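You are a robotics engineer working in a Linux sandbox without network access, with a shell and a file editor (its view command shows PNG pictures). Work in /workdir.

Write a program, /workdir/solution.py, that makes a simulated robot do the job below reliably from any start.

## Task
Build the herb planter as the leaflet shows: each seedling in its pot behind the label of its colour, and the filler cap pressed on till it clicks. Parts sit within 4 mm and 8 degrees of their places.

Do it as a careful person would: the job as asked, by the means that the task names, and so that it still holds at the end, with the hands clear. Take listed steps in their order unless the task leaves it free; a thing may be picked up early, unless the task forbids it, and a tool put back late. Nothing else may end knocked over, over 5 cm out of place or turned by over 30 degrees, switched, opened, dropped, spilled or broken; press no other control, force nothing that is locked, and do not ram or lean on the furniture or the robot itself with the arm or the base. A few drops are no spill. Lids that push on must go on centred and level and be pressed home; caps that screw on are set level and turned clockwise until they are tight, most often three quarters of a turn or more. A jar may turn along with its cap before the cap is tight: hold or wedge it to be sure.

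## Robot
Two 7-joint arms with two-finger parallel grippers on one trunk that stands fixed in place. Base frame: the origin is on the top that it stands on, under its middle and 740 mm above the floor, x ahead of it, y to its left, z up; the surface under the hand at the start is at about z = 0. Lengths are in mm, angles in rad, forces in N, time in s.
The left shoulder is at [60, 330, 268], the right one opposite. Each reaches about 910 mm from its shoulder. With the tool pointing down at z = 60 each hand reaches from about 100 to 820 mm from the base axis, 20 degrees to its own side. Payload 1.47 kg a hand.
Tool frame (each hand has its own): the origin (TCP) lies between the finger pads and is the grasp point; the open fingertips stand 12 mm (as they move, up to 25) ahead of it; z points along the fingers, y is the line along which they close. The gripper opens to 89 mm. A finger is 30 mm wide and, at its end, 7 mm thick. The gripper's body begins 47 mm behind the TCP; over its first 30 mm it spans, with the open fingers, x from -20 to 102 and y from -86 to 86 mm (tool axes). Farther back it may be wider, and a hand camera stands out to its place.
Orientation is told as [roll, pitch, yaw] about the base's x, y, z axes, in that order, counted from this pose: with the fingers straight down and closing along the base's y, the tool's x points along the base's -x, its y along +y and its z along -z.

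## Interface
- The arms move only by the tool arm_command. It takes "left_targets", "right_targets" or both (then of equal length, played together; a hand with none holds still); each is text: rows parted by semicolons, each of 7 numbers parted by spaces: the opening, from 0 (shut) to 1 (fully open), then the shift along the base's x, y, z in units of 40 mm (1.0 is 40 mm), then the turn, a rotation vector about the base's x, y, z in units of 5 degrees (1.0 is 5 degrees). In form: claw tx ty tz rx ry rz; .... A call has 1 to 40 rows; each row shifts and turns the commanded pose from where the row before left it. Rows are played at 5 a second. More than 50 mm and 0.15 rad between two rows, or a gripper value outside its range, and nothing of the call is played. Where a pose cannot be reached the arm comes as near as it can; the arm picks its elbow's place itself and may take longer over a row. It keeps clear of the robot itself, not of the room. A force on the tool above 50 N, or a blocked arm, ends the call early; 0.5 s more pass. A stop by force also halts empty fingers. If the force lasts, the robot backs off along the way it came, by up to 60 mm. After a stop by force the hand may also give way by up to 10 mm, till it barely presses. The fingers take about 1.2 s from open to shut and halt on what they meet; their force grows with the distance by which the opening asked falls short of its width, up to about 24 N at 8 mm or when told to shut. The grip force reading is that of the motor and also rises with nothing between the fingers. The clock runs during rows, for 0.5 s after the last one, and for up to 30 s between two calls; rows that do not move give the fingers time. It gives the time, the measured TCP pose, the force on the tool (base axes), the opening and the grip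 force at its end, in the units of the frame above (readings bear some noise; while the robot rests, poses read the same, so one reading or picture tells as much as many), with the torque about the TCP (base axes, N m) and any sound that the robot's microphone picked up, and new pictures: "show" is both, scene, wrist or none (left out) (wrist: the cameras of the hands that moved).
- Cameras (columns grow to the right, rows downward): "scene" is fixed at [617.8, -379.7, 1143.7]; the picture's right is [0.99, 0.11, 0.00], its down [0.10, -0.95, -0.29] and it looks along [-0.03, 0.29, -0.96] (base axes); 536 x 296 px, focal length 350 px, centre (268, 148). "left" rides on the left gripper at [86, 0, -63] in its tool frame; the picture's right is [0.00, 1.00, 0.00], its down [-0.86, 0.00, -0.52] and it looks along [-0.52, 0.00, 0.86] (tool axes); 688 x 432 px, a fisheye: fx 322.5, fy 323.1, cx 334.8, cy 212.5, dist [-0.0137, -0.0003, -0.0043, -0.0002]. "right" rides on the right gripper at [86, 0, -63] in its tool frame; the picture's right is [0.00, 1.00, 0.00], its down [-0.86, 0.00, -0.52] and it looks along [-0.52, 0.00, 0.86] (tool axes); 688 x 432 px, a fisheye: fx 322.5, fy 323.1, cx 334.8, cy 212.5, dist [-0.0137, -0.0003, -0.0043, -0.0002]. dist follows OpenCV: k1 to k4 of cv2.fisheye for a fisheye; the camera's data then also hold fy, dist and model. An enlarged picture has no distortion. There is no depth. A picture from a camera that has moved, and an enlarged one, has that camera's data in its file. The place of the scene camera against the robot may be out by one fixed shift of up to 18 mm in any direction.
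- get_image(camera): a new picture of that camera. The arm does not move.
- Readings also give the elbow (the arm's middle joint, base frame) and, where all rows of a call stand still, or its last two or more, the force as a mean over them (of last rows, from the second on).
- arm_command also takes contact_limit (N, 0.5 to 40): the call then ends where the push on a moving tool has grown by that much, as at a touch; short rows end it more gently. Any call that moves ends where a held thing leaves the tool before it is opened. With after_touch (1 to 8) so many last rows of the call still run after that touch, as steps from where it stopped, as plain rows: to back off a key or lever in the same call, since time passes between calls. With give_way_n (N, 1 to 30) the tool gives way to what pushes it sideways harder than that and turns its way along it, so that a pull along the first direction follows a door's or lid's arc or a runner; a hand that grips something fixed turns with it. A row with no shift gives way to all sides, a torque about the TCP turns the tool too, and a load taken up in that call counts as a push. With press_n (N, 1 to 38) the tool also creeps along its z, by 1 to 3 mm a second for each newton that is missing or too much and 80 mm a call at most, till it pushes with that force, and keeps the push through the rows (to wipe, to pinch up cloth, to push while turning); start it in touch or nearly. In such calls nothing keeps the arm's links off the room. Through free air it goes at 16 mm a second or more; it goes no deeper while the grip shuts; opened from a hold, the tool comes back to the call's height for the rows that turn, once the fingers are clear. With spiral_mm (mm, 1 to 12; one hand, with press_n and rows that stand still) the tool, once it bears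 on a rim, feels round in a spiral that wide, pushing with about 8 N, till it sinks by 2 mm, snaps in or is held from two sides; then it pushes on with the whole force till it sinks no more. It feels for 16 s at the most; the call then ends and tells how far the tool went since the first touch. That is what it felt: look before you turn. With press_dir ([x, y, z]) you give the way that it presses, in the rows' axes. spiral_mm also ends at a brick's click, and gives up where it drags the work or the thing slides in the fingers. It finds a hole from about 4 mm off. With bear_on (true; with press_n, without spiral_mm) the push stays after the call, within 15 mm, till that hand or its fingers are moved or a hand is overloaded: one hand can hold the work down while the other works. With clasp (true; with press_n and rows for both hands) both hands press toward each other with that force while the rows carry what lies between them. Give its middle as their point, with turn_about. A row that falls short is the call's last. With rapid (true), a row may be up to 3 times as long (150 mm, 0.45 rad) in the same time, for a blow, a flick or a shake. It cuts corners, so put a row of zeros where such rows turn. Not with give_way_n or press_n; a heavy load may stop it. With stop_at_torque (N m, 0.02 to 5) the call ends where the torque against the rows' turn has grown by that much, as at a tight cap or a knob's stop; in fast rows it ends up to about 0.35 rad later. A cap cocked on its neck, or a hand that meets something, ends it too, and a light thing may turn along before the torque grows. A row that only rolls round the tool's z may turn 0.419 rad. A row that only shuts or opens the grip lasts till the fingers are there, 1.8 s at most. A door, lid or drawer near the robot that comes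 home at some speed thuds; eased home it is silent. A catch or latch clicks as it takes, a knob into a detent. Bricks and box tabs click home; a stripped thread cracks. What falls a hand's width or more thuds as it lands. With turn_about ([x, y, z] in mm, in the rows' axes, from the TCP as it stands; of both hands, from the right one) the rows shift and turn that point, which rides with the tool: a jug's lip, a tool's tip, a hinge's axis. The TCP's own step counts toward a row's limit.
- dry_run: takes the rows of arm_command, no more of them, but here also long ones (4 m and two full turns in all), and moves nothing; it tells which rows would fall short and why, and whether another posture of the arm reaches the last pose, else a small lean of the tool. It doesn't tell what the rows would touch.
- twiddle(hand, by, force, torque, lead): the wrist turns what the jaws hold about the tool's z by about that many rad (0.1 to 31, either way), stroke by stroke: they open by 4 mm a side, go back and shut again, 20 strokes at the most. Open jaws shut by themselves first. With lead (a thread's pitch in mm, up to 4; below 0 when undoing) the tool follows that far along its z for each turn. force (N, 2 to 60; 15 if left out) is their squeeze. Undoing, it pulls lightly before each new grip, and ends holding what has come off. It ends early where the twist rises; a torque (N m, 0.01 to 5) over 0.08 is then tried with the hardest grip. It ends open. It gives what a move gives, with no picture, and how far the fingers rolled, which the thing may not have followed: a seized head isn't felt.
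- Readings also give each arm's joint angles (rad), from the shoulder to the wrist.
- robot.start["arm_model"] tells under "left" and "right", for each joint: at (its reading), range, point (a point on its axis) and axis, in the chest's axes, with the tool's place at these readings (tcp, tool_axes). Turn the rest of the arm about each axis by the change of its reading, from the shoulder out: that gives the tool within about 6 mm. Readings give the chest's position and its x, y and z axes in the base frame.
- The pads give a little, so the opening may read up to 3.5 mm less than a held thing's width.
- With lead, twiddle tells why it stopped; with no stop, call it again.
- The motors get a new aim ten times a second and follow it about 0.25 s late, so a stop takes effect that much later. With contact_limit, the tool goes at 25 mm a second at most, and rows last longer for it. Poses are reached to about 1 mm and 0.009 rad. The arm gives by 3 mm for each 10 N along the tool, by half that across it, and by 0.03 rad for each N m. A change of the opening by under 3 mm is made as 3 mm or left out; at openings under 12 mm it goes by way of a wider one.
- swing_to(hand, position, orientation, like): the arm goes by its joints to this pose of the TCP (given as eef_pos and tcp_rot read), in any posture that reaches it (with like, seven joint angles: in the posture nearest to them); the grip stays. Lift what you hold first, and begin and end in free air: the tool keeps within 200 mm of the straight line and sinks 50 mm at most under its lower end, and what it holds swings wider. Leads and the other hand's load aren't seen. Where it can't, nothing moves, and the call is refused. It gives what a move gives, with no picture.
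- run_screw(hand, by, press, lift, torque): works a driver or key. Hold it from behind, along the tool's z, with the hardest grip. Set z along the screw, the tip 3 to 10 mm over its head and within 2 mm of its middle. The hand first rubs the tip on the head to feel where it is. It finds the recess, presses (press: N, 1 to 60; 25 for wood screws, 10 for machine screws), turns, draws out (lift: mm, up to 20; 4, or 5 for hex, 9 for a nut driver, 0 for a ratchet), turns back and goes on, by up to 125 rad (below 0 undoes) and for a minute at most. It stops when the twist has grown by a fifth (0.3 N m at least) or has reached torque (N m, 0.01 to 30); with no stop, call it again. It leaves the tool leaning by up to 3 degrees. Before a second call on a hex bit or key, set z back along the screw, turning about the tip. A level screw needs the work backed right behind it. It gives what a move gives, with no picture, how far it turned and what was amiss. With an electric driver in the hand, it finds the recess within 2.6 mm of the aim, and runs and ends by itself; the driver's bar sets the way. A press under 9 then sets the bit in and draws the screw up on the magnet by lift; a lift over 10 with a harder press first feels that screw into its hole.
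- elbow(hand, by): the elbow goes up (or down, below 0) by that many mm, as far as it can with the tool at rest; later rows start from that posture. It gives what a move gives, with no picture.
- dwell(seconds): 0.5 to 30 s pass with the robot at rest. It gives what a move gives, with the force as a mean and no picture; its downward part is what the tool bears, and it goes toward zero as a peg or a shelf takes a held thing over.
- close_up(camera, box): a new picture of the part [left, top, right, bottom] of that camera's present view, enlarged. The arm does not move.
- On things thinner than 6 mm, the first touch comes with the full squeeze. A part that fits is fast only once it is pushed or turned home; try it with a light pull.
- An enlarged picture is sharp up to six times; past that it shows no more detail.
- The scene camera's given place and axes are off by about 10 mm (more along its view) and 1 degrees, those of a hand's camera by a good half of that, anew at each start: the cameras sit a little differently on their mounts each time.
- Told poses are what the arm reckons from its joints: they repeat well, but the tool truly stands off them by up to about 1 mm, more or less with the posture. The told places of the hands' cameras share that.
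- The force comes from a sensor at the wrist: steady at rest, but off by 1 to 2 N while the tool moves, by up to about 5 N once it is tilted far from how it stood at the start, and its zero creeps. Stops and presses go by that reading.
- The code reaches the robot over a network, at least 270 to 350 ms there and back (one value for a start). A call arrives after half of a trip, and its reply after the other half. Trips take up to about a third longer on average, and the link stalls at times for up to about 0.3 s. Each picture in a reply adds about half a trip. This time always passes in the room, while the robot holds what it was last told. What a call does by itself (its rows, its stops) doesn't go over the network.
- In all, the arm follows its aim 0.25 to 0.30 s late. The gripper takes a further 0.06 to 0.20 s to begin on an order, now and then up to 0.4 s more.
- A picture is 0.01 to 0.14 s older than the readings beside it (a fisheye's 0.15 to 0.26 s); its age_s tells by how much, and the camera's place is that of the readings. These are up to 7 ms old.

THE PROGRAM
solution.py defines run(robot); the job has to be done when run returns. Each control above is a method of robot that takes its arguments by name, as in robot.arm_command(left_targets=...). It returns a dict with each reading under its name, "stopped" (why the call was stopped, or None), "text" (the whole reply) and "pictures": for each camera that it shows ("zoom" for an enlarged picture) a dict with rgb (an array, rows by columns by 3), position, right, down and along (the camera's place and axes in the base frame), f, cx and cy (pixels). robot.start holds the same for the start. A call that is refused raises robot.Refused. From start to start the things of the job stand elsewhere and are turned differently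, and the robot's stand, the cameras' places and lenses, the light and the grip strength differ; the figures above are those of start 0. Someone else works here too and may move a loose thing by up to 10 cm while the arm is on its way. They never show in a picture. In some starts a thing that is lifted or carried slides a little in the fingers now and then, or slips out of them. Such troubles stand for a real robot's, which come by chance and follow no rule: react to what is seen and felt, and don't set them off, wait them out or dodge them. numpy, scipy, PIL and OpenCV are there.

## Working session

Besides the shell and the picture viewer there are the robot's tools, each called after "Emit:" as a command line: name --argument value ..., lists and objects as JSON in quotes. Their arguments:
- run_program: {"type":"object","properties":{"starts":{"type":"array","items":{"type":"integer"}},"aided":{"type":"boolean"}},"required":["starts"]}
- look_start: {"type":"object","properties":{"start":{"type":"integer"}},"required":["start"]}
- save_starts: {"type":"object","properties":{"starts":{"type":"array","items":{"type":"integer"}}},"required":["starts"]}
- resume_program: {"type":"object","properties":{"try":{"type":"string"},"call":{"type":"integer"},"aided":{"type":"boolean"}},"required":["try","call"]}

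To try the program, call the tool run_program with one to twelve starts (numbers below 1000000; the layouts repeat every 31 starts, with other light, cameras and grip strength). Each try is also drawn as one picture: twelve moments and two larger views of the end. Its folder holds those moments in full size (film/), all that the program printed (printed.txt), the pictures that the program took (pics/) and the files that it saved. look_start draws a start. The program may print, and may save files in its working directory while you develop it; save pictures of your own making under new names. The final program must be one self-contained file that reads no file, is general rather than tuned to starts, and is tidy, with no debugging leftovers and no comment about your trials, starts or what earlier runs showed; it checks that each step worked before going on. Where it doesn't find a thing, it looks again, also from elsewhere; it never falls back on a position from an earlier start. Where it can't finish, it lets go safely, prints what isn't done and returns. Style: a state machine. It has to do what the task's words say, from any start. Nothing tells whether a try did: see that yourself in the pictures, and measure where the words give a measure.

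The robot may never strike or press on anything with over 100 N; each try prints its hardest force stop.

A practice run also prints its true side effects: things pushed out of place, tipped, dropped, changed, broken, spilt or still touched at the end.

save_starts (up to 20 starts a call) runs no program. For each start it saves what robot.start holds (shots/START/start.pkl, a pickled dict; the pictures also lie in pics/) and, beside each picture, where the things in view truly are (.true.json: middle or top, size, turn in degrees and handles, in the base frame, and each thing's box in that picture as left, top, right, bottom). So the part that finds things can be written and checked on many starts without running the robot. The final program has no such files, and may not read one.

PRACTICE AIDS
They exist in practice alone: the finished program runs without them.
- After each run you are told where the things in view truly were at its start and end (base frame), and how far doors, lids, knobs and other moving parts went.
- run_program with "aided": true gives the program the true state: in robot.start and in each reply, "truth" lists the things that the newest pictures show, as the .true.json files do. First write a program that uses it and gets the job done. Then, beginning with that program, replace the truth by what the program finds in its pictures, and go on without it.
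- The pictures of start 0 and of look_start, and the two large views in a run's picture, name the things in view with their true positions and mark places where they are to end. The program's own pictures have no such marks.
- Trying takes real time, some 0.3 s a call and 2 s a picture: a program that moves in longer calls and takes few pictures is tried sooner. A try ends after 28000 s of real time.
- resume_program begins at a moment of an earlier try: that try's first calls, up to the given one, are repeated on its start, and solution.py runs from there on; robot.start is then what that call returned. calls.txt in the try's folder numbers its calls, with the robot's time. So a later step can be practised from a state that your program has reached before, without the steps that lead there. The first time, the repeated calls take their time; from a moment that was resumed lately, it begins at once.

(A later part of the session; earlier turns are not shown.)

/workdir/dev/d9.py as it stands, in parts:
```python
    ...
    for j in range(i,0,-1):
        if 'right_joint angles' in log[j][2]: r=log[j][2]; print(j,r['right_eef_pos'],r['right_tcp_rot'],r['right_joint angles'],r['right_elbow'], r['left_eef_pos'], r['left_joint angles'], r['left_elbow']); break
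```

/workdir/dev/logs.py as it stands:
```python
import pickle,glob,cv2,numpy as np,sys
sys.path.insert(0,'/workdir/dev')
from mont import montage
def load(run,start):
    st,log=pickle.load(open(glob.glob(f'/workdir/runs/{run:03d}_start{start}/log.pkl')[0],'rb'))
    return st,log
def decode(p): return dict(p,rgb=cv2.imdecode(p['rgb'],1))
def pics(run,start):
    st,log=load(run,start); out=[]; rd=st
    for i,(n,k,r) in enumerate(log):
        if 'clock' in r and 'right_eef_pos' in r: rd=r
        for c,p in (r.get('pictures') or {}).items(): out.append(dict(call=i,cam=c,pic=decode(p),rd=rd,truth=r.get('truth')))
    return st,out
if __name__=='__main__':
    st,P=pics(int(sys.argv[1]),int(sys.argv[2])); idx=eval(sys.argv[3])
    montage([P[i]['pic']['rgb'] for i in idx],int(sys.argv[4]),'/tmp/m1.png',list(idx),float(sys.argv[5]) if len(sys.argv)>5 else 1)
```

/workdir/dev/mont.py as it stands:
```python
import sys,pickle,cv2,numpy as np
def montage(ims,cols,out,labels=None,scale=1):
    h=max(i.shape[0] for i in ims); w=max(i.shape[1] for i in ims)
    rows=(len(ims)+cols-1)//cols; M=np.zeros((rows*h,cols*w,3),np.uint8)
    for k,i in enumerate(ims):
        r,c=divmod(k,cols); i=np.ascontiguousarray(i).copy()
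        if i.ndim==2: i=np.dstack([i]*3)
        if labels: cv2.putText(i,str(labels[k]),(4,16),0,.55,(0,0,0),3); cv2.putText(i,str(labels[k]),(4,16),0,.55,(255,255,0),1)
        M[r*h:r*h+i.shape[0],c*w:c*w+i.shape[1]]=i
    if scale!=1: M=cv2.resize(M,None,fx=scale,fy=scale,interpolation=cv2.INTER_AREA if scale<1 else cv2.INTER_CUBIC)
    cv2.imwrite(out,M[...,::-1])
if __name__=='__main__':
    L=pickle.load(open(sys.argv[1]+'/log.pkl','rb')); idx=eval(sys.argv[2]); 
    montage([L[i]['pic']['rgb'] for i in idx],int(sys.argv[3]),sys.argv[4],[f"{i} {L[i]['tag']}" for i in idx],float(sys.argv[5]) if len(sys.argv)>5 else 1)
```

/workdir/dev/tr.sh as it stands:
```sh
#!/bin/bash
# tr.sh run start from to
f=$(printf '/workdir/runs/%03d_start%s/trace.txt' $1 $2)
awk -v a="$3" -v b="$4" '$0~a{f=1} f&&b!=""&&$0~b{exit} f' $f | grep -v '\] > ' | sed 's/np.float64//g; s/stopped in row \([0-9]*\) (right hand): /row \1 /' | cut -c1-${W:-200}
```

```bash
cd /workdir/dev && W=175 ./tr.sh 15 6 'plan pot' 'plan green seedling' | grep -vE 'free |\] planter|miss |both ' | head -120
```

```text
[ 83  177s p25] plan pot [226.  70.  29.] cost 0.5 w 49 take (225.4 70.5 60.6) r(0.4 0.3 -135.0) leave (332.5 -271.0 72.9) r(-0.1 -0.1 -134.6) [0] 159
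[ 85  184s p26] look (225.5 70.2 9.5) r(-0.0 -0.0 -0.0) E0.71 C0.92 truth [225.0, 71.0, 30.0] yaw 0.0 tilt 0
[ 87  187s p27] look (225.7 70.3 9.6) r(0.0 -0.0 -0.0) E0.74 C0.88 truth [225.0, 71.0, 30.0] yaw 0.0 tilt 0
[ 89  191s p27] descend 21.6 left -0.2 F [0.3 0.3 0.1]  None
[ 90  193s p27] shut 48.6 26.8 F [0.3 0.2 0.4] off [-0.25 -0.3   0.31]
[ 91  193s p28] held (0.7 0.1 0.1) r(0.1 -0.5 -0.0) E0.71 C0.82 TRUE-est [ 0.4 -0.5 -0.6] tilt 0/0
[ 93  196s p29] in hand still E0.00 C0.57 best E0.73 C0.86 (1.8 -2.1 -26.4) r(-0.1 -0.1 0.0) w 47.4 1.0 TRUE-est [ 0.4  2.4 25.9] tilt 0/0 SLID
[ 94  198s p29] travel [ 330.63 -269.19  139.67] top 141.82703804757858 off 357.0094382774978 row 1 the held thing left the tool; the commanded pose is now the measured one
[ 96  199s p30] in hand still E-0.05 C0.53 best E0.72 C0.95 (-0.6 0.7 -40.0) r(0.3 0.1 -0.0) w 0.0 22.6 TRUE-est [ 1.1 -0.9 38.6] tilt 0/0 SLID
[102  211s p32] in hand still E-0.01 C0.00 best E-0.01 C0.00 (0.0 -0.0 -0.0) r(-0.0 0.0 -0.0) w 0.0 22.6 TRUE-est [  33.9 -183.7   49.4] tilt 0/0 
[109  223s p33] search pot 1 [(array([222.,  76.,  25.]), 0, (0.74))]
[113  229s p34] plan pot [222.  76.  25.] cost 0.4 w 49 take (221.8 76.0 55.9) r(-0.1 -0.0 -135.0) leave (332.2 -271.5 72.6) r(-0.0 -0.0 -134.5) [0] 151
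[116  238s p35] look (223.2 70.6 4.3) r(-1.2 7.8 -0.1) E0.30 C0.71 truth [227.0, 69.0, 30.0] yaw 0.0 tilt 0
[116  238s p35] search pot 1 [(array([227.,  68.,  29.]), 0, (0.79))]
[117  238s p35] plan pot [227.  68.  29.] cost 0.4 w 49 take (227.4 68.4 60.2) r(0.0 0.0 -135.0) leave (332.2 -271.5 72.6) r(-0.0 -0.0 -134.5) [0] 163
[119  243s p36] look (227.4 68.9 9.5) r(0.0 -0.0 -0.0) E0.73 C0.93 truth [227.0, 69.0, 30.0] yaw 0.0 tilt 0
[121  246s p37] look (227.4 68.5 9.5) r(0.0 -0.0 -0.0) E0.74 C0.88 truth [227.0, 69.0, 30.0] yaw 0.0 tilt 0
[123  250s p37] descend 21.8 left -0.5 F [0.2 0.3 0.4]  None
[124  252s p37] shut 48.6 27.3 F [0.1 0.4 0.3] off [ 0.35 -0.49 -0.21]
[125  252s p38] held (0.3 -0.2 -0.1) r(-0.1 -0.2 0.0) E0.72 C0.77 TRUE-est [-0.2 -0.5 -0.4] tilt 0/0
[127  254s p39] in hand still E0.72 C0.78 best E0.72 C0.78 (0.0 -0.0 0.0) r(0.0 0.0 -0.0) w 48.6 26.8 TRUE-est [-0.4 -0.8 -0.5] tilt 0/0 
[128  257s p39] travel [ 332.45 -271.27  112.51] top 114.32252433818022 off 229.67597109406154 row 7 the held thing left the tool; the commanded pose is now the measured one
[130  259s p40] in hand still E0.04 C0.13 best E0.04 C0.13 (0.0 -0.0 0.0) r(-0.0 0.0 0.0) w 0.0 21.7 TRUE-est [ -8.8 -47.7  82.9] tilt 0/0 
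[136  269s p41] search pot 1 []
[139  275s p42] search pot 1 []
[142  283s p43] search pot 1 []
[145  289s p44] search pot 1 []
[148  295s p45] search pot 1 [(array([255.,  10.,  27.]), 82, (0.35))]
[149  295s p45] plan pot [225. -24.  29.] cost 0.5 w 49 take (225.1 -24.0 60.6) r(0.5 0.1 -135.0) leave (332.2 -271.5 72.6) r(-0.0 -0.0 -134.5) [0] 66
[152  305s p46] look (225.4 -24.5 9.6) r(0.0 -0.0 -0.0) E0.70 C0.93 truth [225.0, -24.0, 30.0] yaw 0.0 tilt 0
[154  308s p47] look (225.3 -24.8 9.3) r(-0.0 -0.0 -0.0) E0.70 C0.89 truth [225.0, -24.0, 30.0] yaw 0.0 tilt 0
[156  312s p47] descend 21.7 left -0.0 F [0.1 0.3 0.2]  None
[157  314s p47] shut 48.6 26.5 F [0.1 0.2 0.6] off [-0.53 -0.79  0.3 ]
[158  314s p48] held (0.3 -0.3 0.1) r(-0.2 -0.1 0.0) E0.52 C0.80 TRUE-est [ 0.2 -0.4 -0.7] tilt 0/0
[160  317s p49] in hand still E0.06 C0.65 best E0.54 C0.88 (4.3 5.9 -25.2) r(4.3 -3.1 -0.1) w 37.1 1.0 TRUE-est [ 5.6 -1.4 24. ] tilt 6/0 SLID
[162  322s p50] in hand still E-0.05 C0.00 best E-0.05 C0.00 (-0.0 0.0 -0.0) r(0.0 0.0 0.0) w 0.0 21.6 TRUE-est [  38.8 -183.7   45.4] tilt 0/0 
[168  332s p51] search pot 1 []
[171  338s p52] search pot 1 []
[174  346s p53] search pot 1 []
[177  351s p54] search pot 1 []
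[180  357s p55] search pot 1 []
[183  364s p56] search pot 1 [(array([229., -20.,  32.]), 5, (0.68))]
[184  364s p56] plan pot [229. -20.  32.] cost 0.5 w 49 take (227.9 -22.3 62.9) r(0.3 5.0 -120.0) leave (332.2 -271.5 72.6) r(-0.0 -0.0 -119.5) [0] 86
[187  373s p57] look (228.0 -21.6 9.3) r(0.1 -0.0 -0.0) E0.55 C0.92 truth [229.0, -19.0, 32.0] yaw -1.0 tilt 6
[189  376s p58] look (230.1 -18.4 11.1) r(4.6 -3.1 -0.1) E0.69 C0.79 truth [229.0, -19.0, 32.0] yaw -1.0 tilt 6
[191  380s p58] descend 20.5 left 0.2 F [ 0.4 -0.7  0.8]  None
[192  382s p58] shut 48.6 26.8 F [0.2 0.1 0.4] off [ 0.52 -0.68  0.56]
[193  382s p59] held (-0.1 0.0 -0.1) r(-0.2 0.8 -0.0) E0.53 C0.79 TRUE-est [ 0.1 -1.  -0.4] tilt 5/6
[195  385s p60] in hand still E0.68 C0.82 best E0.68 C0.82 (-0.0 -0.0 -0.0) r(-0.0 0.0 -0.0) w 48.6 26.8 TRUE-est [-0.3 -0.5 -0.6] tilt 5/6 
[197  389s p61] in hand still E0.69 C0.84 best E0.69 C0.84 (0.0 -0.0 0.0) r(-0.0 0.0 -0.0) w 48.6 27.2 TRUE-est [ 0.3  0.1 -0.1] tilt 1/0 
[199  391s p62] in hand still E0.67 C0.85 best E0.67 C0.85 (0.0 -0.0 0.0) r(-0.0 0.0 0.0) w 48.6 26.9 TRUE-est [ 0.2  0.2 -0.5] tilt 1/0 
[201  398s p62] descend 33.2 left 3.3 F [0.3 0.4 0.8] row 17 the force on the tool changed by as mu None
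[201  398s p62] insert (0, 0) early 0.0 short 0.8
[204  402s p63] check pot (0.2 -1.3 -1.2) r(-0.5 0.3 -0.0) off 1.6 E0.76 C0.92 truth [334.0, -271.0, 42.0] yaw 0.0 tilt 0
[205  402s p63] plan pot [ 226. -119.   31.] cost 0.6 w 49 take (227.0 -117.7 64.0) r(-0.0 -9.6 -135.0) leave (404.5 -268.9 74.8) r(-0.2 -10.0 -134.6) [0] 142
[207  407s p64] look (224.9 -119.5 9.5) r(0.0 -0.0 -0.0) E0.70 C0.95 truth [225.0, -119.0, 30.0] yaw 0.0 tilt 0
[209  410s p65] look (225.0 -119.4 9.4) r(0.1 -0.0 -0.0) E0.77 C0.90 truth [225.0, -119.0, 30.0] yaw 0.0 tilt 0
[211  414s p65] descend 23.0 left -0.0 F [0.1 0.4 0.1]  None
[212  416s p65] shut 48.6 27.3 F [-0.1  0.4  0.4] off [-0.43 -0.43  0.07]
[213  416s p66] held (0.4 0.1 0.5) r(0.2 -0.2 -0.0) E0.67 C0.83 TRUE-est [ 0.3  0.1 -0.8] tilt 0/0
[215  418s p67] in hand still E0.69 C0.84 best E0.69 C0.84 (-0.0 -0.0 0.0) r(0.0 0.0 0.0) w 48.6 26.9 TRUE-est [ 0.1  0.2 -1.3] tilt 0/0 
[218  424s p68] in hand still E0.68 C0.83 best E0.68 C0.83 (0.0 -0.0 0.0) r(-0.0 0.0 -0.0) w 48.6 27.4 TRUE-est [ 0.5  0.1 -0.5] tilt 0/0 
[220  427s p69] in hand still E0.68 C0.82 best E0.68 C0.82 (-0.0 0.0 0.0) r(0.0 0.0 -0.0) w 48.6 27.2 TRUE-est [ 0.7  0.3 -1.5] tilt 0/0 
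[222  433s p69] descend 33.7 left 2.2 F [0.1 0.4 0.4] row 17 the force on the tool changed by as mu None
[222  433s p69] insert (0, 0) early 0.0 short -0.3
[225  437s p70] check pot (0.2 -1.2 -0.9) r(-0.4 -0.0 0.0) off 1.5 E0.80 C0.93 truth [404.0, -271.0, 42.0] yaw 1.0 tilt 0
[226  437s p70] plan pot [255.  10.  27.] cost 2.9 w 49 take (271.4 38.3 41.0) r(-0.1 -37.3 -120.5) leave (468.3 -277.8 75.6) r(-0.1 44.8 -119.7) [0] 3
[228  443s p71] look (244.0 -6.7 29.5) r(6.7 81.2 61.9) E0.70 C0.66 truth [255.0, 11.0, 33.0] yaw -28.0 tilt 80
[230  445s p72] look (243.8 -6.4 29.5) r(6.1 80.6 61.4) E0.76 C0.49 truth [255.0, 11.0, 33.0] yaw -28.0 tilt 80
[232  451s p72] descend 52.7 left -0.6 F [ 0.   0.4 -0.1]  None
[233  453s p72] shut 48.0 27.5 F [0.2 0.5 0.3] off [ 0.08 -1.05 -0.18]
[234  453s p73] held (0.3 -0.2 -0.4) r(0.0 -0.0 -0.0) E0.69 C0.26 TRUE-est [-0.2 -0.7  0.4] tilt 80/81
[236  455s p74] in hand still E0.77 C0.28 best E0.77 C0.28 (0.0 0.0 0.0) r(0.0 0.0 -0.0) w 48.0 27.6 TRUE-est [ 0.3 -0.6  0.3] tilt 80/81 
[239  462s p75] in hand still E0.77 C0.93 best E0.77 C0.93 (0.0 -0.0 0.0) r(-0.0 0.0 -0.0) w 48.0 28.0 TRUE-est [ 1.   0.5 -0.2] tilt 1/0 
[241  464s p76] in hand still E0.76 C0.92 best E0.76 C0.92 (0.0 0.0 0.0) r(-0.0 0.0 0.0) w 48.0 27.2 TRUE-est [ 0.7  0.3 -0.1] tilt 1/0 
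[243  471s p76] descend 33.4 left 2.4 F [ 0.3 -0.4  1.3] row 17 the force on the tool changed by as mu None
[243  471s p76] insert (0, 0) early 0.0 short -0.1
[246  475s p77] check pot (0.1 -0.2 -0.8) r(0.2 -0.2 -0.0) off 0.9 E0.64 C0.94 truth [473.0, -269.0, 42.0] yaw 4.0 tilt 0
```

```bash
cd /workdir/dev && awk '/p12[89]\]/{f=1} f' /workdir/runs/015_start6/trace.txt | grep -vE '\] > |free |\] planter|miss |both ' | sed 's/np.float64//g; s/stopped in row \([0-9]*\) (right hand): /row \1 /' | cut -c1-185 | head -70
```

```text
[406  755s p128] in hand still E0.52 C0.69 best E0.52 C0.69 (-0.0 -0.0 0.0) r(0.0 0.0 0.0) w 14.1 28.3 TRUE-est [ 0.5 -0.1 -0.6] tilt 1/0 
[408  758s p129] in hand still E0.55 C0.69 best E0.55 C0.69 (-0.0 0.0 -0.0) r(0.0 0.0 -0.0) w 14.1 27.7 TRUE-est [ 0.7 -0.1 -0.7] tilt 1/0 
[410  764s p129] descend 21.7 left 2.5 F [-0.2 -0.2  1. ] row 11 the force on the tool changed by as mu None
[410  764s p129] insert (0, 0) early 0.0 short -0.0
[413  768s p130] check cloche (0.6 -0.4 0.7) r(0.1 0.5 0.0) off 1.3 E0.64 C0.84 truth [335.0, -272.0, 88.0] yaw 154.0 tilt 0
[414  768s p130] plan cloche [154. 154.  43.] cost 0.6 w 14 take (154.9 163.6 93.2) r(2.4 -10.9 -105.2) leave (403.1 -271.2 138.6) r(-0.1 0.2 -104.5) [0] 323
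[417  776s p131] look (156.1 144.8 3.2) r(-10.9 -0.5 0.1) E0.58 C0.43 truth [155.0, 154.0, 45.0] yaw -2.0 tilt 11
[419  779s p132] look (156.3 145.5 4.0) r(-10.6 -0.4 0.1) E0.61 C0.38 truth [155.0, 154.0, 45.0] yaw -2.0 tilt 11
[421  783s p132] descend 31.5 left -0.3 F [ 0.  -0.1  0.2]  None
[422  785s p132] shut 13.4 27.8 F [-0.3  0.3  3.3] off [-0.05  0.21  1.2 ]
[423  785s p133] held (0.3 -0.1 0.4) r(-0.1 -0.3 0.0) E0.53 C0.41 TRUE-est [ 0.5 -0.6 -1.9] tilt 11/11
[425  788s p134] in hand still E0.00 C0.44 best E0.00 C0.44 (0.0 0.0 0.0) r(0.0 0.0 0.0) w 0.0 18.8 TRUE-est [-35.9  27.4  48.9] tilt 92/11 
[431  799s p135] search cloche 1 [(array([177., 101.,  34.]), 88, (0.39))]
[435  805s p136] plan cloche [ 115. -119.   51.] cost 1.1 w 14 take (116.2 -116.4 104.0) r(-0.4 -9.8 -104.9) leave (403.8 -268.6 140.7) r(-0.1 -9.8 -104.5) [0] 221
[437  814s p137] look (115.5 -119.4 10.0) r(-0.0 -0.1 -0.0) E0.58 C0.75 truth [115.0, -119.0, 50.0] yaw 0.0 tilt 0
[439  817s p138] look (115.5 -119.5 9.8) r(-0.1 -0.0 -0.0) E0.60 C0.55 truth [115.0, -119.0, 50.0] yaw 0.0 tilt 0
[441  822s p138] descend 27.5 left 0.0 F [-0.2  0.   0.2]  None
[442  824s p138] shut 14.1 28.0 F [-0.1  0.   0.2] off [ 0.21 -0.14  0.14]
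[443  824s p139] held (-0.1 0.2 0.7) r(-0.2 0.2 -0.0) E0.49 C0.36 TRUE-est [ 0.3 -0.6 -0.3] tilt 0/0
[445  826s p140] in hand still E0.44 C0.37 best E0.44 C0.37 (0.0 0.0 -0.0) r(0.0 0.0 0.0) w 14.1 28.1 TRUE-est [ 0.3 -0.9 -0.6] tilt 0/0 
[448  834s p141] in hand still E0.41 C0.49 best E0.41 C0.49 (0.0 0.0 0.0) r(0.0 0.0 0.0) w 14.1 27.4 TRUE-est [ 0.9 -0.4 -0.3] tilt 1/0 
[450  837s p142] in hand still E0.47 C0.44 best E0.47 C0.44 (0.0 0.0 0.0) r(-0.0 0.0 -0.0) w 14.1 28.1 TRUE-est [ 0.8 -0.1 -0.9] tilt 1/0 
[452  842s p142] descend 21.3 left 2.7 F [-0.9 -0.2  3.2]  None
[452  842s p142] insert (0, 0) early 0.0 short 0.2
[455  846s p143] check cloche (1.4 0.4 1.0) r(-0.6 -0.6 0.0) off 1.6 E0.62 C0.76 truth [404.0, -270.0, 88.0] yaw 1.0 tilt 0
[456  846s p143] plan cloche [177. 101.  34.] cost 3.4 w 14 take (171.9 48.5 37.7) r(0.0 78.4 -95.6) leave (474.7 -268.0 140.6) r(-0.2 -10.0 -119.6) [0] 32
[459  854s p144] look (179.6 142.9 35.0) r(-1.8 88.5 -96.2) E0.44 C0.68 truth [176.0, 103.0, 38.0] yaw -5.0 tilt 89
[461  856s p145] look (179.4 142.6 36.3) r(-2.0 88.3 -96.2) E0.45 C0.67 truth [176.0, 103.0, 38.0] yaw -5.0 tilt 89
[463  860s p145] descend 68.8 left 67.9 F [0.8 0.  0.9]  None
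[465  862s p145] refused cost 3.5 (172.4 49.3 42.3) r(-0.3 78.1 -94.5) (474.7 -268.0 140.6) r(-0.2 -10.0 -119.6)
[466  862s p145] plan cloche [176. 102.  38.] cost 3.9 w 56 take (175.1 86.6 40.4) r(-0.3 78.1 -94.5) leave (475.1 -269.2 103.2) r(-0.2 -10.1 -149.6) [1] 35
[468  866s p146] look (179.1 141.3 37.1) r(-1.6 87.5 -95.6) E0.35 C0.60 truth [176.0, 103.0, 38.0] yaw -5.0 tilt 89
[470  868s p147] look (179.5 142.1 36.7) r(-1.5 88.0 -95.8) E0.45 C0.68 truth [176.0, 103.0, 38.0] yaw -5.0 tilt 89
[472  874s p147] descend 70.0 left 5.4 F [ 0.4 -0.2  1. ] row 14 the force on the tool changed by as mu None
[474  876s p147] refused cost 3.5 (172.6 49.0 42.7) r(-0.3 78.0 -94.5) (474.7 -268.0 140.6) r(-0.2 -10.0 -119.6)
[475  876s p147] plan cloche [176. 102.  38.] cost 3.8 w 56 take (175.3 86.3 40.8) r(-0.3 78.0 -94.5) leave (475.1 -269.2 103.2) r(-0.2 -10.1 -149.6) [1] 35
[477  880s p148] look (178.8 141.4 36.4) r(-1.1 87.1 -95.4) E0.36 C0.66 truth [176.0, 103.0, 38.0] yaw -5.0 tilt 89
[479  882s p149] look (179.4 142.1 36.6) r(-1.5 87.9 -95.8) E0.44 C0.73 truth [176.0, 103.0, 38.0] yaw -5.0 tilt 89
[481  888s p149] descend 69.4 left 5.1 F [ 0.7 -0.1  0.9] row 14 the force on the tool changed by as mu None
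[483  890s p149] refused cost 3.6 (172.3 49.0 43.0) r(-0.3 77.7 -94.5) (474.7 -268.0 140.6) r(-0.2 -10.0 -119.6)
[484  890s p149] plan cloche [176. 102.  38.] cost 3.8 w 56 take (175.1 86.3 40.9) r(-0.3 77.7 -94.5) leave (475.1 -269.2 103.2) r(-0.2 -10.1 -149.6) [1] 35
[486  894s p150] look (179.0 141.9 36.8) r(-2.1 88.3 -96.3) E0.38 C0.62 truth [176.0, 103.0, 38.0] yaw -5.0 tilt 89
[488  896s p151] look (179.3 142.1 37.1) r(-1.6 87.9 -95.9) E0.45 C0.74 truth [176.0, 103.0, 38.0] yaw -5.0 tilt 89
[490  903s p151] descend 70.7 left 5.2 F [0.7 0.  0.7] row 15 the force on the tool changed by as mu None
[492  904s p151] refused cost 3.6 (172.4 49.0 43.2) r(-0.3 77.9 -94.5) (474.7 -268.0 140.6) r(-0.2 -10.0 -119.6)
[493  904s p151] plan cloche [176. 102.  39.] cost 3.8 w 56 take (175.1 86.2 41.3) r(-0.3 77.9 -94.5) leave (475.1 -269.2 103.2) r(-0.2 -10.1 -149.6) [1] 35
[495  908s p152] look (178.8 141.4 36.9) r(-1.6 87.3 -95.6) E0.37 C0.75 truth [176.0, 103.0, 38.0] yaw -5.0 tilt 89
[497  910s p153] look (179.4 142.4 36.8) r(-1.7 87.9 -95.9) E0.43 C0.69 truth [176.0, 103.0, 38.0] yaw -5.0 tilt 89
[499  917s p153] descend 70.4 left 4.7 F [0.6 0.  0.8] row 15 the force on the tool changed by as mu None
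[501  919s p153] refused cost 3.5 (172.4 49.3 42.9) r(-0.3 77.9 -94.5) (474.7 -268.0 140.6) r(-0.2 -10.0 -119.6)
[502  919s p153] plan cloche [176. 102.  38.] cost 3.8 w 56 take (175.1 86.6 40.9) r(-0.3 77.9 -94.5) leave (475.1 -269.2 103.2) r(-0.2 -10.1 -149.6) [1] 35
[504  922s p154] look (179.2 141.2 37.0) r(-1.4 87.1 -95.5) E0.38 C0.64 truth [176.0, 103.0, 38.0] yaw -5.0 tilt 89
[506  925s p155] look (179.7 142.2 36.8) r(-1.5 87.9 -95.8) E0.42 C0.68 truth [176.0, 103.0, 38.0] yaw -5.0 tilt 89
[508  931s p155] descend 70.5 left 5.4 F [ 0.2 -0.9  2.9] row 15 the force on the tool changed by as mu None
[510  933s p155] plan cloche [177. 102.  38.] cost 3.5 w 14 take (172.7 49.2 42.8) r(-0.3 77.9 -94.5) leave (474.7 -268.0 140.6) r(-0.2 -10.0 -119.6) [0] 35
[512  936s p156] look (179.0 142.5 35.9) r(-2.3 88.2 -96.3) E0.41 C0.61 truth [176.0, 103.0, 38.0] yaw -5.0 tilt 89
[514  939s p157] look (179.1 142.7 36.6) r(-2.2 88.3 -96.4) E0.47 C0.67 truth [176.0, 103.0, 38.0] yaw -5.0 tilt 89
[516  942s p157] descend 69.7 left 69.7 F [0.7 0.  0.9]  None
[517  944s p157] Cannot go on: the cloche will not go into its place
[518  946s p157] Not done: cloche, green label, purple label, yellow label, gauge, cap, the cap's click
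[518  946s p157] calls 518 clock 946.2 cpu 112
```

```bash
cd /workdir/dev && awk '/p8[6-9]\]/{f=1} f' /workdir/runs/015_start1/trace.txt | grep -vE '\] > |free |\] planter|miss |both ' | sed 's/np.float64//g; s/stopped in row \([0-9]*\) (right hand): /row \1 /' | cut -c1-185 | head -30; python logs.py 15 1 "[91,92,93]" 3 0.8
```

```text
[263  482s p86] in hand still E0.55 C0.50 best E0.55 C0.50 (0.0 0.0 0.0) r(0.0 0.0 -0.0) w 14.0 24.9 TRUE-est [ 0.8  0.4 -0.6] tilt 0/0 
[265  488s p86] descend 21.5 left 3.0 F [-0.3  0.3  1.2] row 11 the force on the tool changed by as mu None
[265  488s p86] insert (0, 0) early 0.0 short 0.5
[268  491s p87] check cloche (0.6 -0.1 0.8) r(-0.4 -0.0 0.0) off 1.0 E0.70 C0.79 truth [408.0, -267.0, 88.0] yaw -1.0 tilt 0
[269  491s p87] plan cloche [ 99. 154.  44.] cost 1.1 w 14 take (100.6 160.3 97.4) r(2.2 0.0 -119.8) leave (476.4 -271.0 140.5) r(-0.1 10.1 -121.0) [0] 286
[272  500s p88] look (100.9 145.3 4.0) r(-10.7 -0.3 0.1) E0.64 C0.57 truth [101.0, 153.0, 45.0] yaw -169.0 tilt 11
[274  503s p89] look (101.0 145.2 4.9) r(-11.2 -0.2 0.1) E0.68 C0.37 truth [101.0, 153.0, 45.0] yaw -169.0 tilt 11
[276  507s p89] descend 27.3 left -0.2 F [-0.2  0.7  0.5]  None
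[277  509s p89] shut 14.0 25.4 F [-0.6  1.8  1.7] off [0.38 0.18 0.33]
[278  509s p90] held (0.5 0.0 0.2) r(0.1 -0.3 -0.0) E0.61 C0.37 TRUE-est [ 0.2  0.1 -1.3] tilt 11/11
[280  512s p91] in hand still E0.60 C0.35 best E0.60 C0.35 (-0.0 -0.0 0.0) r(0.0 0.0 -0.0) w 14.0 24.6 TRUE-est [ 0.4  0.4 -1.3] tilt 11/11 
[281  517s p91] travel [ 476.39 -270.98  199.42] top 219.73075329530985 off 129.82097954586922 row 18 the held thing left the tool; the commanded pose is now the measured one
[283  519s p92] in hand still E-0.13 C0.44 best E-0.13 C0.44 (-0.0 -0.0 -0.0) r(0.0 0.0 0.0) w 0.0 20.0 TRUE-est [-84.5  59.2  86.2] tilt 0/2 
[290  531s p93] search cloche 1 []
[293  536s p94] search cloche 1 [(array([790., 163.,  34.]), 91, (0.39))]
[293  536s p94] Cannot go on: the cloche cannot be taken where it lies
[294  547s p94] Not done: cloche, green label, purple label, yellow label, gauge, cap, the cap's click
[294  547s p94] calls 294 clock 547.0 cpu 77
```

View /tmp/m1.png

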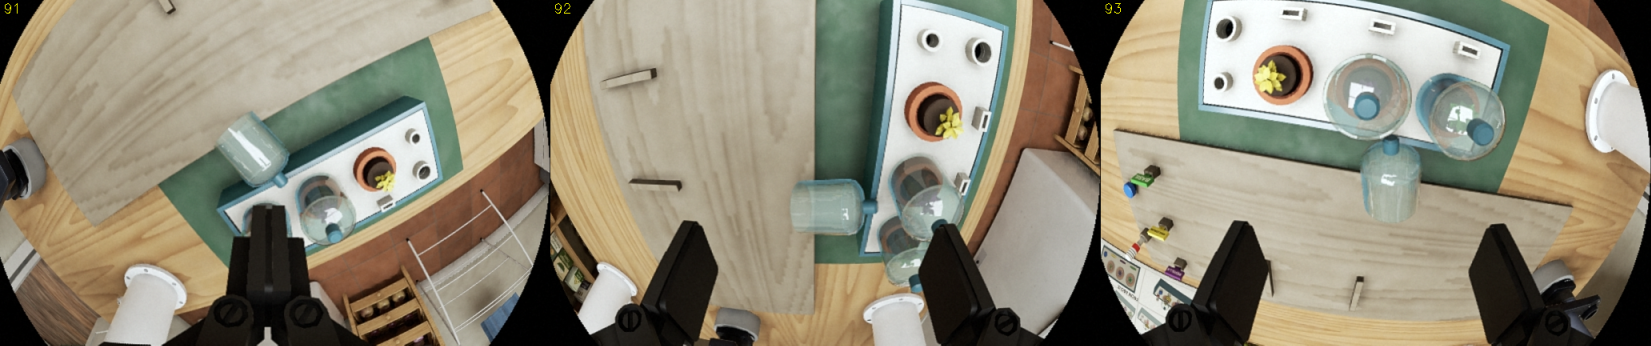

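```bash
cd /workdir/dev && python - <<'E'
from off import *
st,log=load(15,6)
for i in (461,462,464,470,471,472):
    n,k,r=log[i]; print(i,n,{a:(b if len(str(b))<90 else str(b)[:90]+'...%d rows'%len(b.split(';'))) for a,b in k.items()}); print('   ',r.get('text','')[:330].replace('\n',' | ')); print('   ',r.get('right_eef_pos'),r.get('right_tcp_rot'),r.get('right_joint angles'),r.get('right_gripper_width'),r.get('right_moment'))
E
python logs.py 15 6 "[144,145,146]" 3 0.8
```

```text
461 arm_command {'right_targets': '0.38202 -0.01027 -0.00768 0.00000 -0.09658 -0.05638 -0.02530; 0.38202 0.00000 0.00000 0.00...2 rows'}
    clock: 858.8 | left_eef_pos: [429.6, 409.9, 399.9] | left_tcp_rot: [0.0, 0.004, -2.936] | left_contact_force: [0.3, 0.0, 0.1] | left_moment: [0.01, 0.07, 0.0] | left_gripper_width: 89.0 | left_grip_force: 0.1 | left_joint angles: [0.983, -0.56, -0.827, 1.843, -0.405, 1.686, 0.393] | left_elbow: [23.2, 456.1, 535.0] | right_eef_pos: [173.0, 49.3, 
    [173.0, 49.3, 111.1] [-0.009, 1.361, -1.653] [0.634, -0.021, 0.412, 2.997, 2.665, 1.216, -3.054] 33.6 [-0.08, -0.04, 0.16]
462 arm_command {'right_targets': '0.38202 0.00000 0.00000 -0.12293 0.00000 0.00000 0.00000; 0.38202 0.00000 0.00000 -0.12293...14 rows', 'contact_limit': 6}
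    clock: 859.8 | left_eef_pos: [429.6, 409.9, 399.9] | left_tcp_rot: [0.0, 0.004, -2.936] | left_contact_force: [0.2, -0.1, 0.2] | left_moment: [0.02, 0.05, 0.0] | left_gripper_width: 89.0 | left_grip_force: 0.0 | left_joint angles: [0.983, -0.56, -0.827, 1.843, -0.405, 1.686, 0.393] | left_elbow: [23.2, 456.1, 535.0] | right_eef_pos: [173.1, 49.3,
    [173.1, 49.3, 110.2] [-0.009, 1.361, -1.653] [0.632, -0.014, 0.41, 2.995, 2.665, 1.222, -3.061] 33.6 [-0.06, -0.05, 0.14]
464 dry_run {'right_targets': '0.38202 0.00000 0.00000 0.00000 0.00000 0.00000 0.00000; 0.38202 0.00000 0.00000 0.00000 0...29 rows'}
    right hand would fall short: row 25, 26, 27, 28 (row 25: joint 6, 7 at its end (1 is at the shoulder); short by 9.0 mm and 0.035 rad; another posture of the arm reaches the last pose)
    None None None None None
470 arm_command {'right_targets': '0.80899 0.00532 0.01475 0.00000 0.01310 -0.00922 -0.05784; 0.80899 0.00000 0.00000 0.00000...2 rows'}
    clock: 870.5 | left_eef_pos: [429.6, 409.9, 399.9] | left_tcp_rot: [0.0, 0.004, -2.936] | left_contact_force: [0.2, -0.2, 0.3] | left_moment: [0.03, 0.05, 0.0] | left_gripper_width: 89.0 | left_grip_force: 0.1 | left_joint angles: [0.983, -0.56, -0.827, 1.843, -0.405, 1.686, 0.393] | left_elbow: [23.2, 456.1, 535.0] | right_eef_pos: [175.3, 85.6,
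    [175.3, 85.6, 111.0] [-0.012, 1.36, -1.651] [1.052, 0.059, 0.061, 2.885, 2.728, 1.178, -3.061] 71.7 [-0.06, -0.04, 0.13]
471 arm_command {'right_targets': '0.80899 0.00000 0.00000 -0.12496 0.00000 0.00000 0.00000; 0.80899 0.00000 0.00000 -0.12496...14 rows', 'contact_limit': 6}
    clock: 874.4 | left_eef_pos: [429.6, 409.9, 399.9] | left_tcp_rot: [0.002, 0.004, -2.936] | left_contact_force: [0.4, 0.1, 0.1] | left_moment: [-0.01, 0.08, 0.0] | left_gripper_width: 89.0 | left_grip_force: 0.1 | left_joint angles: [0.983, -0.56, -0.827, 1.843, -0.405, 1.686, 0.393] | left_elbow: [23.2, 456.1, 535.0] | right_eef_pos: [175.7, 86.
    [175.7, 86.5, 46.4] [-0.011, 1.356, -1.651] [1.4, 0.4, -0.262, 2.82, 2.782, 1.452, -3.067] 71.7 [-0.07, -0.05, 0.11]
472 arm_command {'right_targets': '0.80899 0.00000 0.00000 0.31250 0.00000 0.00000 0.00000; 0.80899 0.00000 0.00000 0.31250 0...5 rows'}
    clock: 876.2 | left_eef_pos: [429.6, 409.8, 399.9] | left_tcp_rot: [0.0, 0.004, -2.936] | left_contact_force: [0.2, 0.1, 0.3] | left_moment: [-0.02, 0.06, 0.0] | left_gripper_width: 89.0 | left_grip_force: 0.1 | left_joint angles: [0.983, -0.56, -0.827, 1.843, -0.405, 1.686, 0.393] | left_elbow: [23.2, 456.1, 535.0] | right_eef_pos: [175.9, 85.5,
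    [175.9, 85.5, 96.8] [-0.014, 1.36, -1.653] [1.401, 0.136, -0.281, 2.878, 2.742, 1.251, -3.051] 71.7 [-0.05, -0.04, 0.13]
```

View /tmp/m1.png

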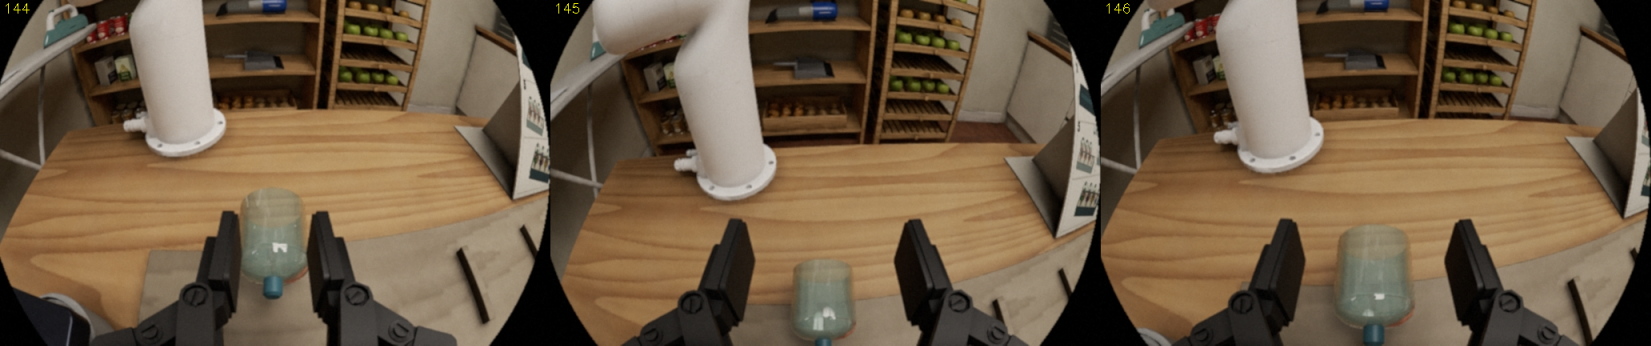

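```bash
cd /workdir/dev && f() { grep -vE '\] > |free |\] planter|miss |both |descend|held \(' | sed 's/np.float64//g; s/stopped in row \([0-9]*\) (right hand): /row \1 /; s/(-*0.0 -*0.0 -*0.0) r(-*0.0 -*0.0 -*0.0)//' | cut -c1-165; }; W=300 ./tr.sh 15 5 'plan pot' 'plan green label' | f | grep -vE 'in hand.*w (48|14|29).* 2[0-9]\.[0-9] |look.*E0.[5-8].*tilt 0$|shut' | head -90
```

```text
[145  286s p43] plan pot [224.  71.  30.] cost 0.3 w 49 take (224.3 71.4 60.9) r(0.2 0.3 -135.0) leave (336.6 -268.6 72.8) r(-0.0 -0.1 -134.8) [0] 181
[149  295s p45] look (225.2 69.5 10.2) r(-0.0 -0.0 -0.0) E0.04 C0.00 truth [156.0, 21.0, 30.0] yaw 6.0 tilt 0
[149  295s p45] search pot 1 [(array([156.,  21.,  30.]), 0, (0.82))]
[150  295s p45] plan pot [156.  21.  30.] cost 0.2 w 49 take (156.0 21.1 61.1) r(-0.0 -0.0 -135.0) leave (336.6 -268.6 72.8) r(-0.0 -0.1 -134.8) [0] 50
[166  326s p51] insert (0, 0) early 0.0 short -0.1
[169  330s p52] check pot (0.6 -0.4 -0.6) r(-0.4 0.3 -0.0) off 1.0 E0.79 C0.94 truth [338.0, -269.0, 42.0] yaw 7.0 tilt 0
[170  330s p52] plan pot [225. -24.  30.] cost 0.1 w 49 take (224.8 -23.6 61.9) r(0.3 0.1 -135.0) leave (406.6 -268.5 72.6) r(-0.1 -0.1 -134.7) [0] 162
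[187  362s p58] insert (0, 0) early 0.0 short -0.1
[190  366s p59] check pot (0.4 -0.5 -0.4) r(-0.1 0.3 -0.0) off 0.8 E0.79 C0.95 truth [408.0, -269.0, 42.0] yaw 0.0 tilt 0
[191  366s p59] plan pot [ 225. -118.   31.] cost 0.5 w 49 take (226.5 -116.9 64.3) r(-0.0 -9.7 -135.0) leave (478.3 -266.5 74.3) r(-0.0 -10.2 -134.7) [0] 147
[208  398s p65] insert (0, 0) early 0.0 short -0.1
[211  402s p66] check pot (0.6 -1.0 -0.2) r(-0.1 -0.1 0.0) off 1.2 E0.81 C0.96 truth [478.0, -269.0, 42.0] yaw 1.0 tilt 0
[212  402s p66] plan green seedling [619. -24.  43.] cost 0.5 w 32 take (619.5 -23.6 68.2) r(-0.0 -0.2 -135.0) leave (337.4 -269.1 84.5) r(-0.0 -0.3 -134.7) [0] 144
[222  419s p70] in hand still E0.74 C0.33 best E0.74 C0.33  w 29.6 1.3 TRUE-est [ 0.3  0.4 -0.6] tilt 0/0 
[228  431s p71] search green seedling 1 [(array([622., -25.,  41.]), 0, (0.84))]
[232  439s p72] plan green seedling [622. -25.  41.] cost 0.6 w 32 take (622.2 -25.4 66.0) r(0.1 -0.1 -135.0) leave (337.4 -269.1 84.5) r(-0.0 -0.3 -134.7) [0] 142
[243  458s p76] in hand still E0.39 C0.28 best E0.39 C0.28  w 29.6 1.0 TRUE-est [ 0.   0.8 -0.1] tilt 0/0 
[249  470s p77] search green seedling 1 [(array([624., -28.,  41.]), 0, (0.86))]
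[253  478s p78] plan green seedling [624. -28.  41.] cost 0.5 w 32 take (624.0 -27.8 66.2) r(-0.0 -0.1 -135.0) leave (337.4 -269.1 84.5) r(-0.0 -0.3 -134.7) [0] 144
[264  497s p82] in hand still E0.77 C0.42 best E0.77 C0.42  w 29.2 1.7 TRUE-est [ 0.7  0.6 -0.1] tilt 0/0 
[266  502s p83] in hand still E0.69 C0.65 best E0.69 C0.65  w 29.2 1.1 TRUE-est [ 0.5  1.2 -0.3] tilt 0/0 
[268  504s p84] in hand still E0.73 C0.63 best E0.73 C0.63  w 29.2 1.8 TRUE-est [ 0.1  0.9 -0. ] tilt 0/0 
[270  511s p84] insert (0, 0) early 2.0 short 2.4
[273  515s p85] check green seedling (-0.0 0.7 0.2) r(0.1 -0.0 0.0) off 0.7 E0.70 C0.87 truth [338.0, -269.0, 60.0] yaw 1.0 tilt 0
[274  515s p85] plan purple seedling [ 619. -119.   44.] cost 0.5 w 32 take (619.3 -118.5 68.3) r(0.1 -0.0 165.0) leave (407.2 -269.1 84.2) r(-0.1 -0.2 165.2) [0] 17
[284  533s p89] in hand still E0.69 C0.34 best E0.69 C0.34  w 29.2 1.1 TRUE-est [ 0.6  0.6 -0.1] tilt 0/0 
[290  542s p90] search purple seedling 1 [(array([ 618., -119.,   42.]), 0, (0.82))]
[294  548s p91] plan purple seedling [ 618. -119.   42.] cost 0.5 w 32 take (617.8 -118.5 66.4) r(0.0 0.2 150.0) leave (407.2 -269.1 84.2) r(-0.0 -0.2 150.2) [0] 170
[305  568s p95] in hand still E0.82 C0.32 best E0.82 C0.32  w 29.6 1.6 TRUE-est [ 1.2  0.  -0.5] tilt 1/0 
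[311  578s p96] search purple seedling 1 [(array([ 619., -114.,   42.]), 0, (0.85))]
[315  584s p97] plan purple seedling [ 619. -114.   42.] cost 0.5 w 32 take (619.2 -114.1 66.5) r(-0.0 0.1 165.0) leave (407.2 -269.1 84.2) r(-0.1 -0.2 165.2) [0] 17
[326  604s p101] in hand still E0.84 C0.34 best E0.84 C0.34  w 29.2 1.1 TRUE-est [ 0.3 -0.2 -0.5] tilt 0/0 
[332  612s p102] search purple seedling 1 [(array([ 619., -114.,   41.]), 0, (0.83))]
[336  618s p103] plan purple seedling [ 619. -114.   41.] cost 0.5 w 32 take (618.9 -114.4 66.1) r(-0.0 0.1 -165.0) leave (407.2 -269.1 84.2) r(-0.2 -0.1 -164.8) [0]
[347  638s p107] in hand still E0.03 C0.14 best E0.72 C0.61 (4.9 3.7 -13.3) r(-0.8 2.4 0.1) w 29.2 0.1 TRUE-est [ 0.4 -1.5 25.9] tilt 0/0 SLID
[349  643s p108] in hand still E-0.04 C0.00 best E-0.04 C0.00  w 28.8 0.0 TRUE-est [245.3 -93.4  76. ] tilt 0/0 
[356  654s p109] search purple seedling 1 []
[359  659s p110] search purple seedling 1 [(array([ 626., -105.,   37.]), 0, (0.78))]
[360  659s p110] plan purple seedling [ 626. -105.   37.] cost 0.5 w 32 take (625.8 -104.9 62.2) r(0.0 -0.2 -150.0) leave (407.2 -269.1 84.2) r(-0.2 -0.1 -149.8) [0]
[363  668s p111] search purple seedling 1 [(array([ 618., -114.,   39.]), 0, (0.85))]
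[364  668s p111] plan purple seedling [ 618. -114.   39.] cost 0.5 w 32 take (618.0 -114.5 63.4) r(-0.0 0.4 -150.0) leave (407.2 -269.1 84.2) r(-0.2 -0.1 -149.8) [0]
[374  686s p113] plan purple seedling [ 617. -115.   35.] cost 0.5 w 32 take (617.0 -114.8 59.3) r(-0.0 0.0 165.0) leave (407.2 -269.1 84.2) r(-0.1 -0.2 165.2) [0] 1
[384  702s p117] in hand still E0.36 C0.45 best E0.83 C0.36 (4.6 -1.5 9.2) r(0.0 -0.1 -0.0) w 28.0 1.4 TRUE-est [ 4.   0.5 -9.3] tilt 0/0 SLID
[386  706s p118] in hand still E0.65 C0.47 best E0.65 C0.47  w 28.0 1.5 TRUE-est [-0.6  0.1 -0.6] tilt 1/0 
[388  708s p119] in hand still E0.67 C0.46 best E0.67 C0.46  w 28.0 1.3 TRUE-est [-0.6  0.   0.1] tilt 1/0 
[390  714s p119] insert (0, 0) early 11.1 short 11.1
[393  718s p120] check purple seedling (-0.2 -1.6 -0.5) r(-1.5 -0.7 0.0) off 1.0 E0.65 C0.87 truth [408.0, -270.0, 60.0] yaw -6.0 tilt 0
[394  718s p120] plan yellow seedling [607.  75.  44.] cost 1.1 w 32 take (604.2 75.8 70.4) r(-0.0 9.8 165.0) leave (474.8 -268.6 85.9) r(0.0 9.8 165.3) [0] 108
[404  736s p124] in hand still E0.88 C0.71 best E0.88 C0.71  w 29.6 1.0 TRUE-est [1.1 0.6 0.1] tilt 0/0 
[406  741s p125] in hand still E0.75 C0.72 best E0.75 C0.72  w 29.6 1.4 TRUE-est [ 1.4 -0.2 -0.2] tilt 0/0 
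[408  743s p126] in hand still E0.73 C0.72 best E0.73 C0.72  w 29.6 0.7 TRUE-est [ 1.2 -0.2  0.1] tilt 0/0 
[410  750s p126] insert (0, 0) early 2.7 short 3.0
[413  754s p127] check yellow seedling (0.3 -0.7 0.5) r(-0.0 0.1 0.0) off 0.9 E0.63 C0.77 truth [478.0, -270.0, 60.0] yaw -159.0 tilt 0
[414  754s p127] plan cloche [114. -23.  50.] cost 0.2 w 14 take (114.3 -23.6 101.2) r(-0.5 -0.4 -165.0) leave (337.4 -269.5 139.3) r(-0.1 -0.3 -164.8) [0] 162
[430  786s p133] insert (0, 0) early 0.0 short -0.3
[433  790s p134] check cloche (0.6 -0.1 -0.0) r(-0.2 0.2 0.0) off 0.7 E0.74 C0.88 truth [339.0, -269.0, 88.0] yaw 1.0 tilt 0
[434  790s p134] plan cloche [ 170. -215.   42.] cost 1.5 w 14 take (178.9 -212.9 96.4) r(-0.0 -31.2 -165.0) leave (414.5 -267.5 142.5) r(-0.2 -30.1 -164.7) [0] 149
[452  823s p140] insert (0, 0) early 0.0 short -0.7
[455  828s p141] check cloche (0.0 -0.5 0.7) r(-0.2 0.4 0.0) off 0.8 E0.71 C0.82 truth [408.0, -270.0, 88.0] yaw -1.0 tilt 0
[456  828s p141] plan cloche [ 58. 154.  45.] cost 2.5 w 14 take (57.9 161.7 97.4) r(2.1 0.4 104.8) leave (478.4 -271.6 140.6) r(0.1 -10.1 120.2) [0] 242
[459  837s p142] look (60.2 147.5 5.3) r(-9.9 -2.4 0.3) E0.67 C0.72 truth [59.0, 154.0, 44.0] yaw 46.0 tilt 11
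[461  839s p143] look (60.3 147.3 5.2) r(-9.8 -2.4 0.3) E0.69 C0.59 truth [59.0, 154.0, 44.0] yaw 46.0 tilt 11
[474  865s p147] insert (0, 0) early 0.0 short 0.9
[477  869s p148] check cloche (0.8 -0.1 0.2) r(-0.2 -0.5 -0.0) off 0.5 E0.69 C0.83 truth [478.0, -269.0, 88.0] yaw 62.0 tilt 0
```

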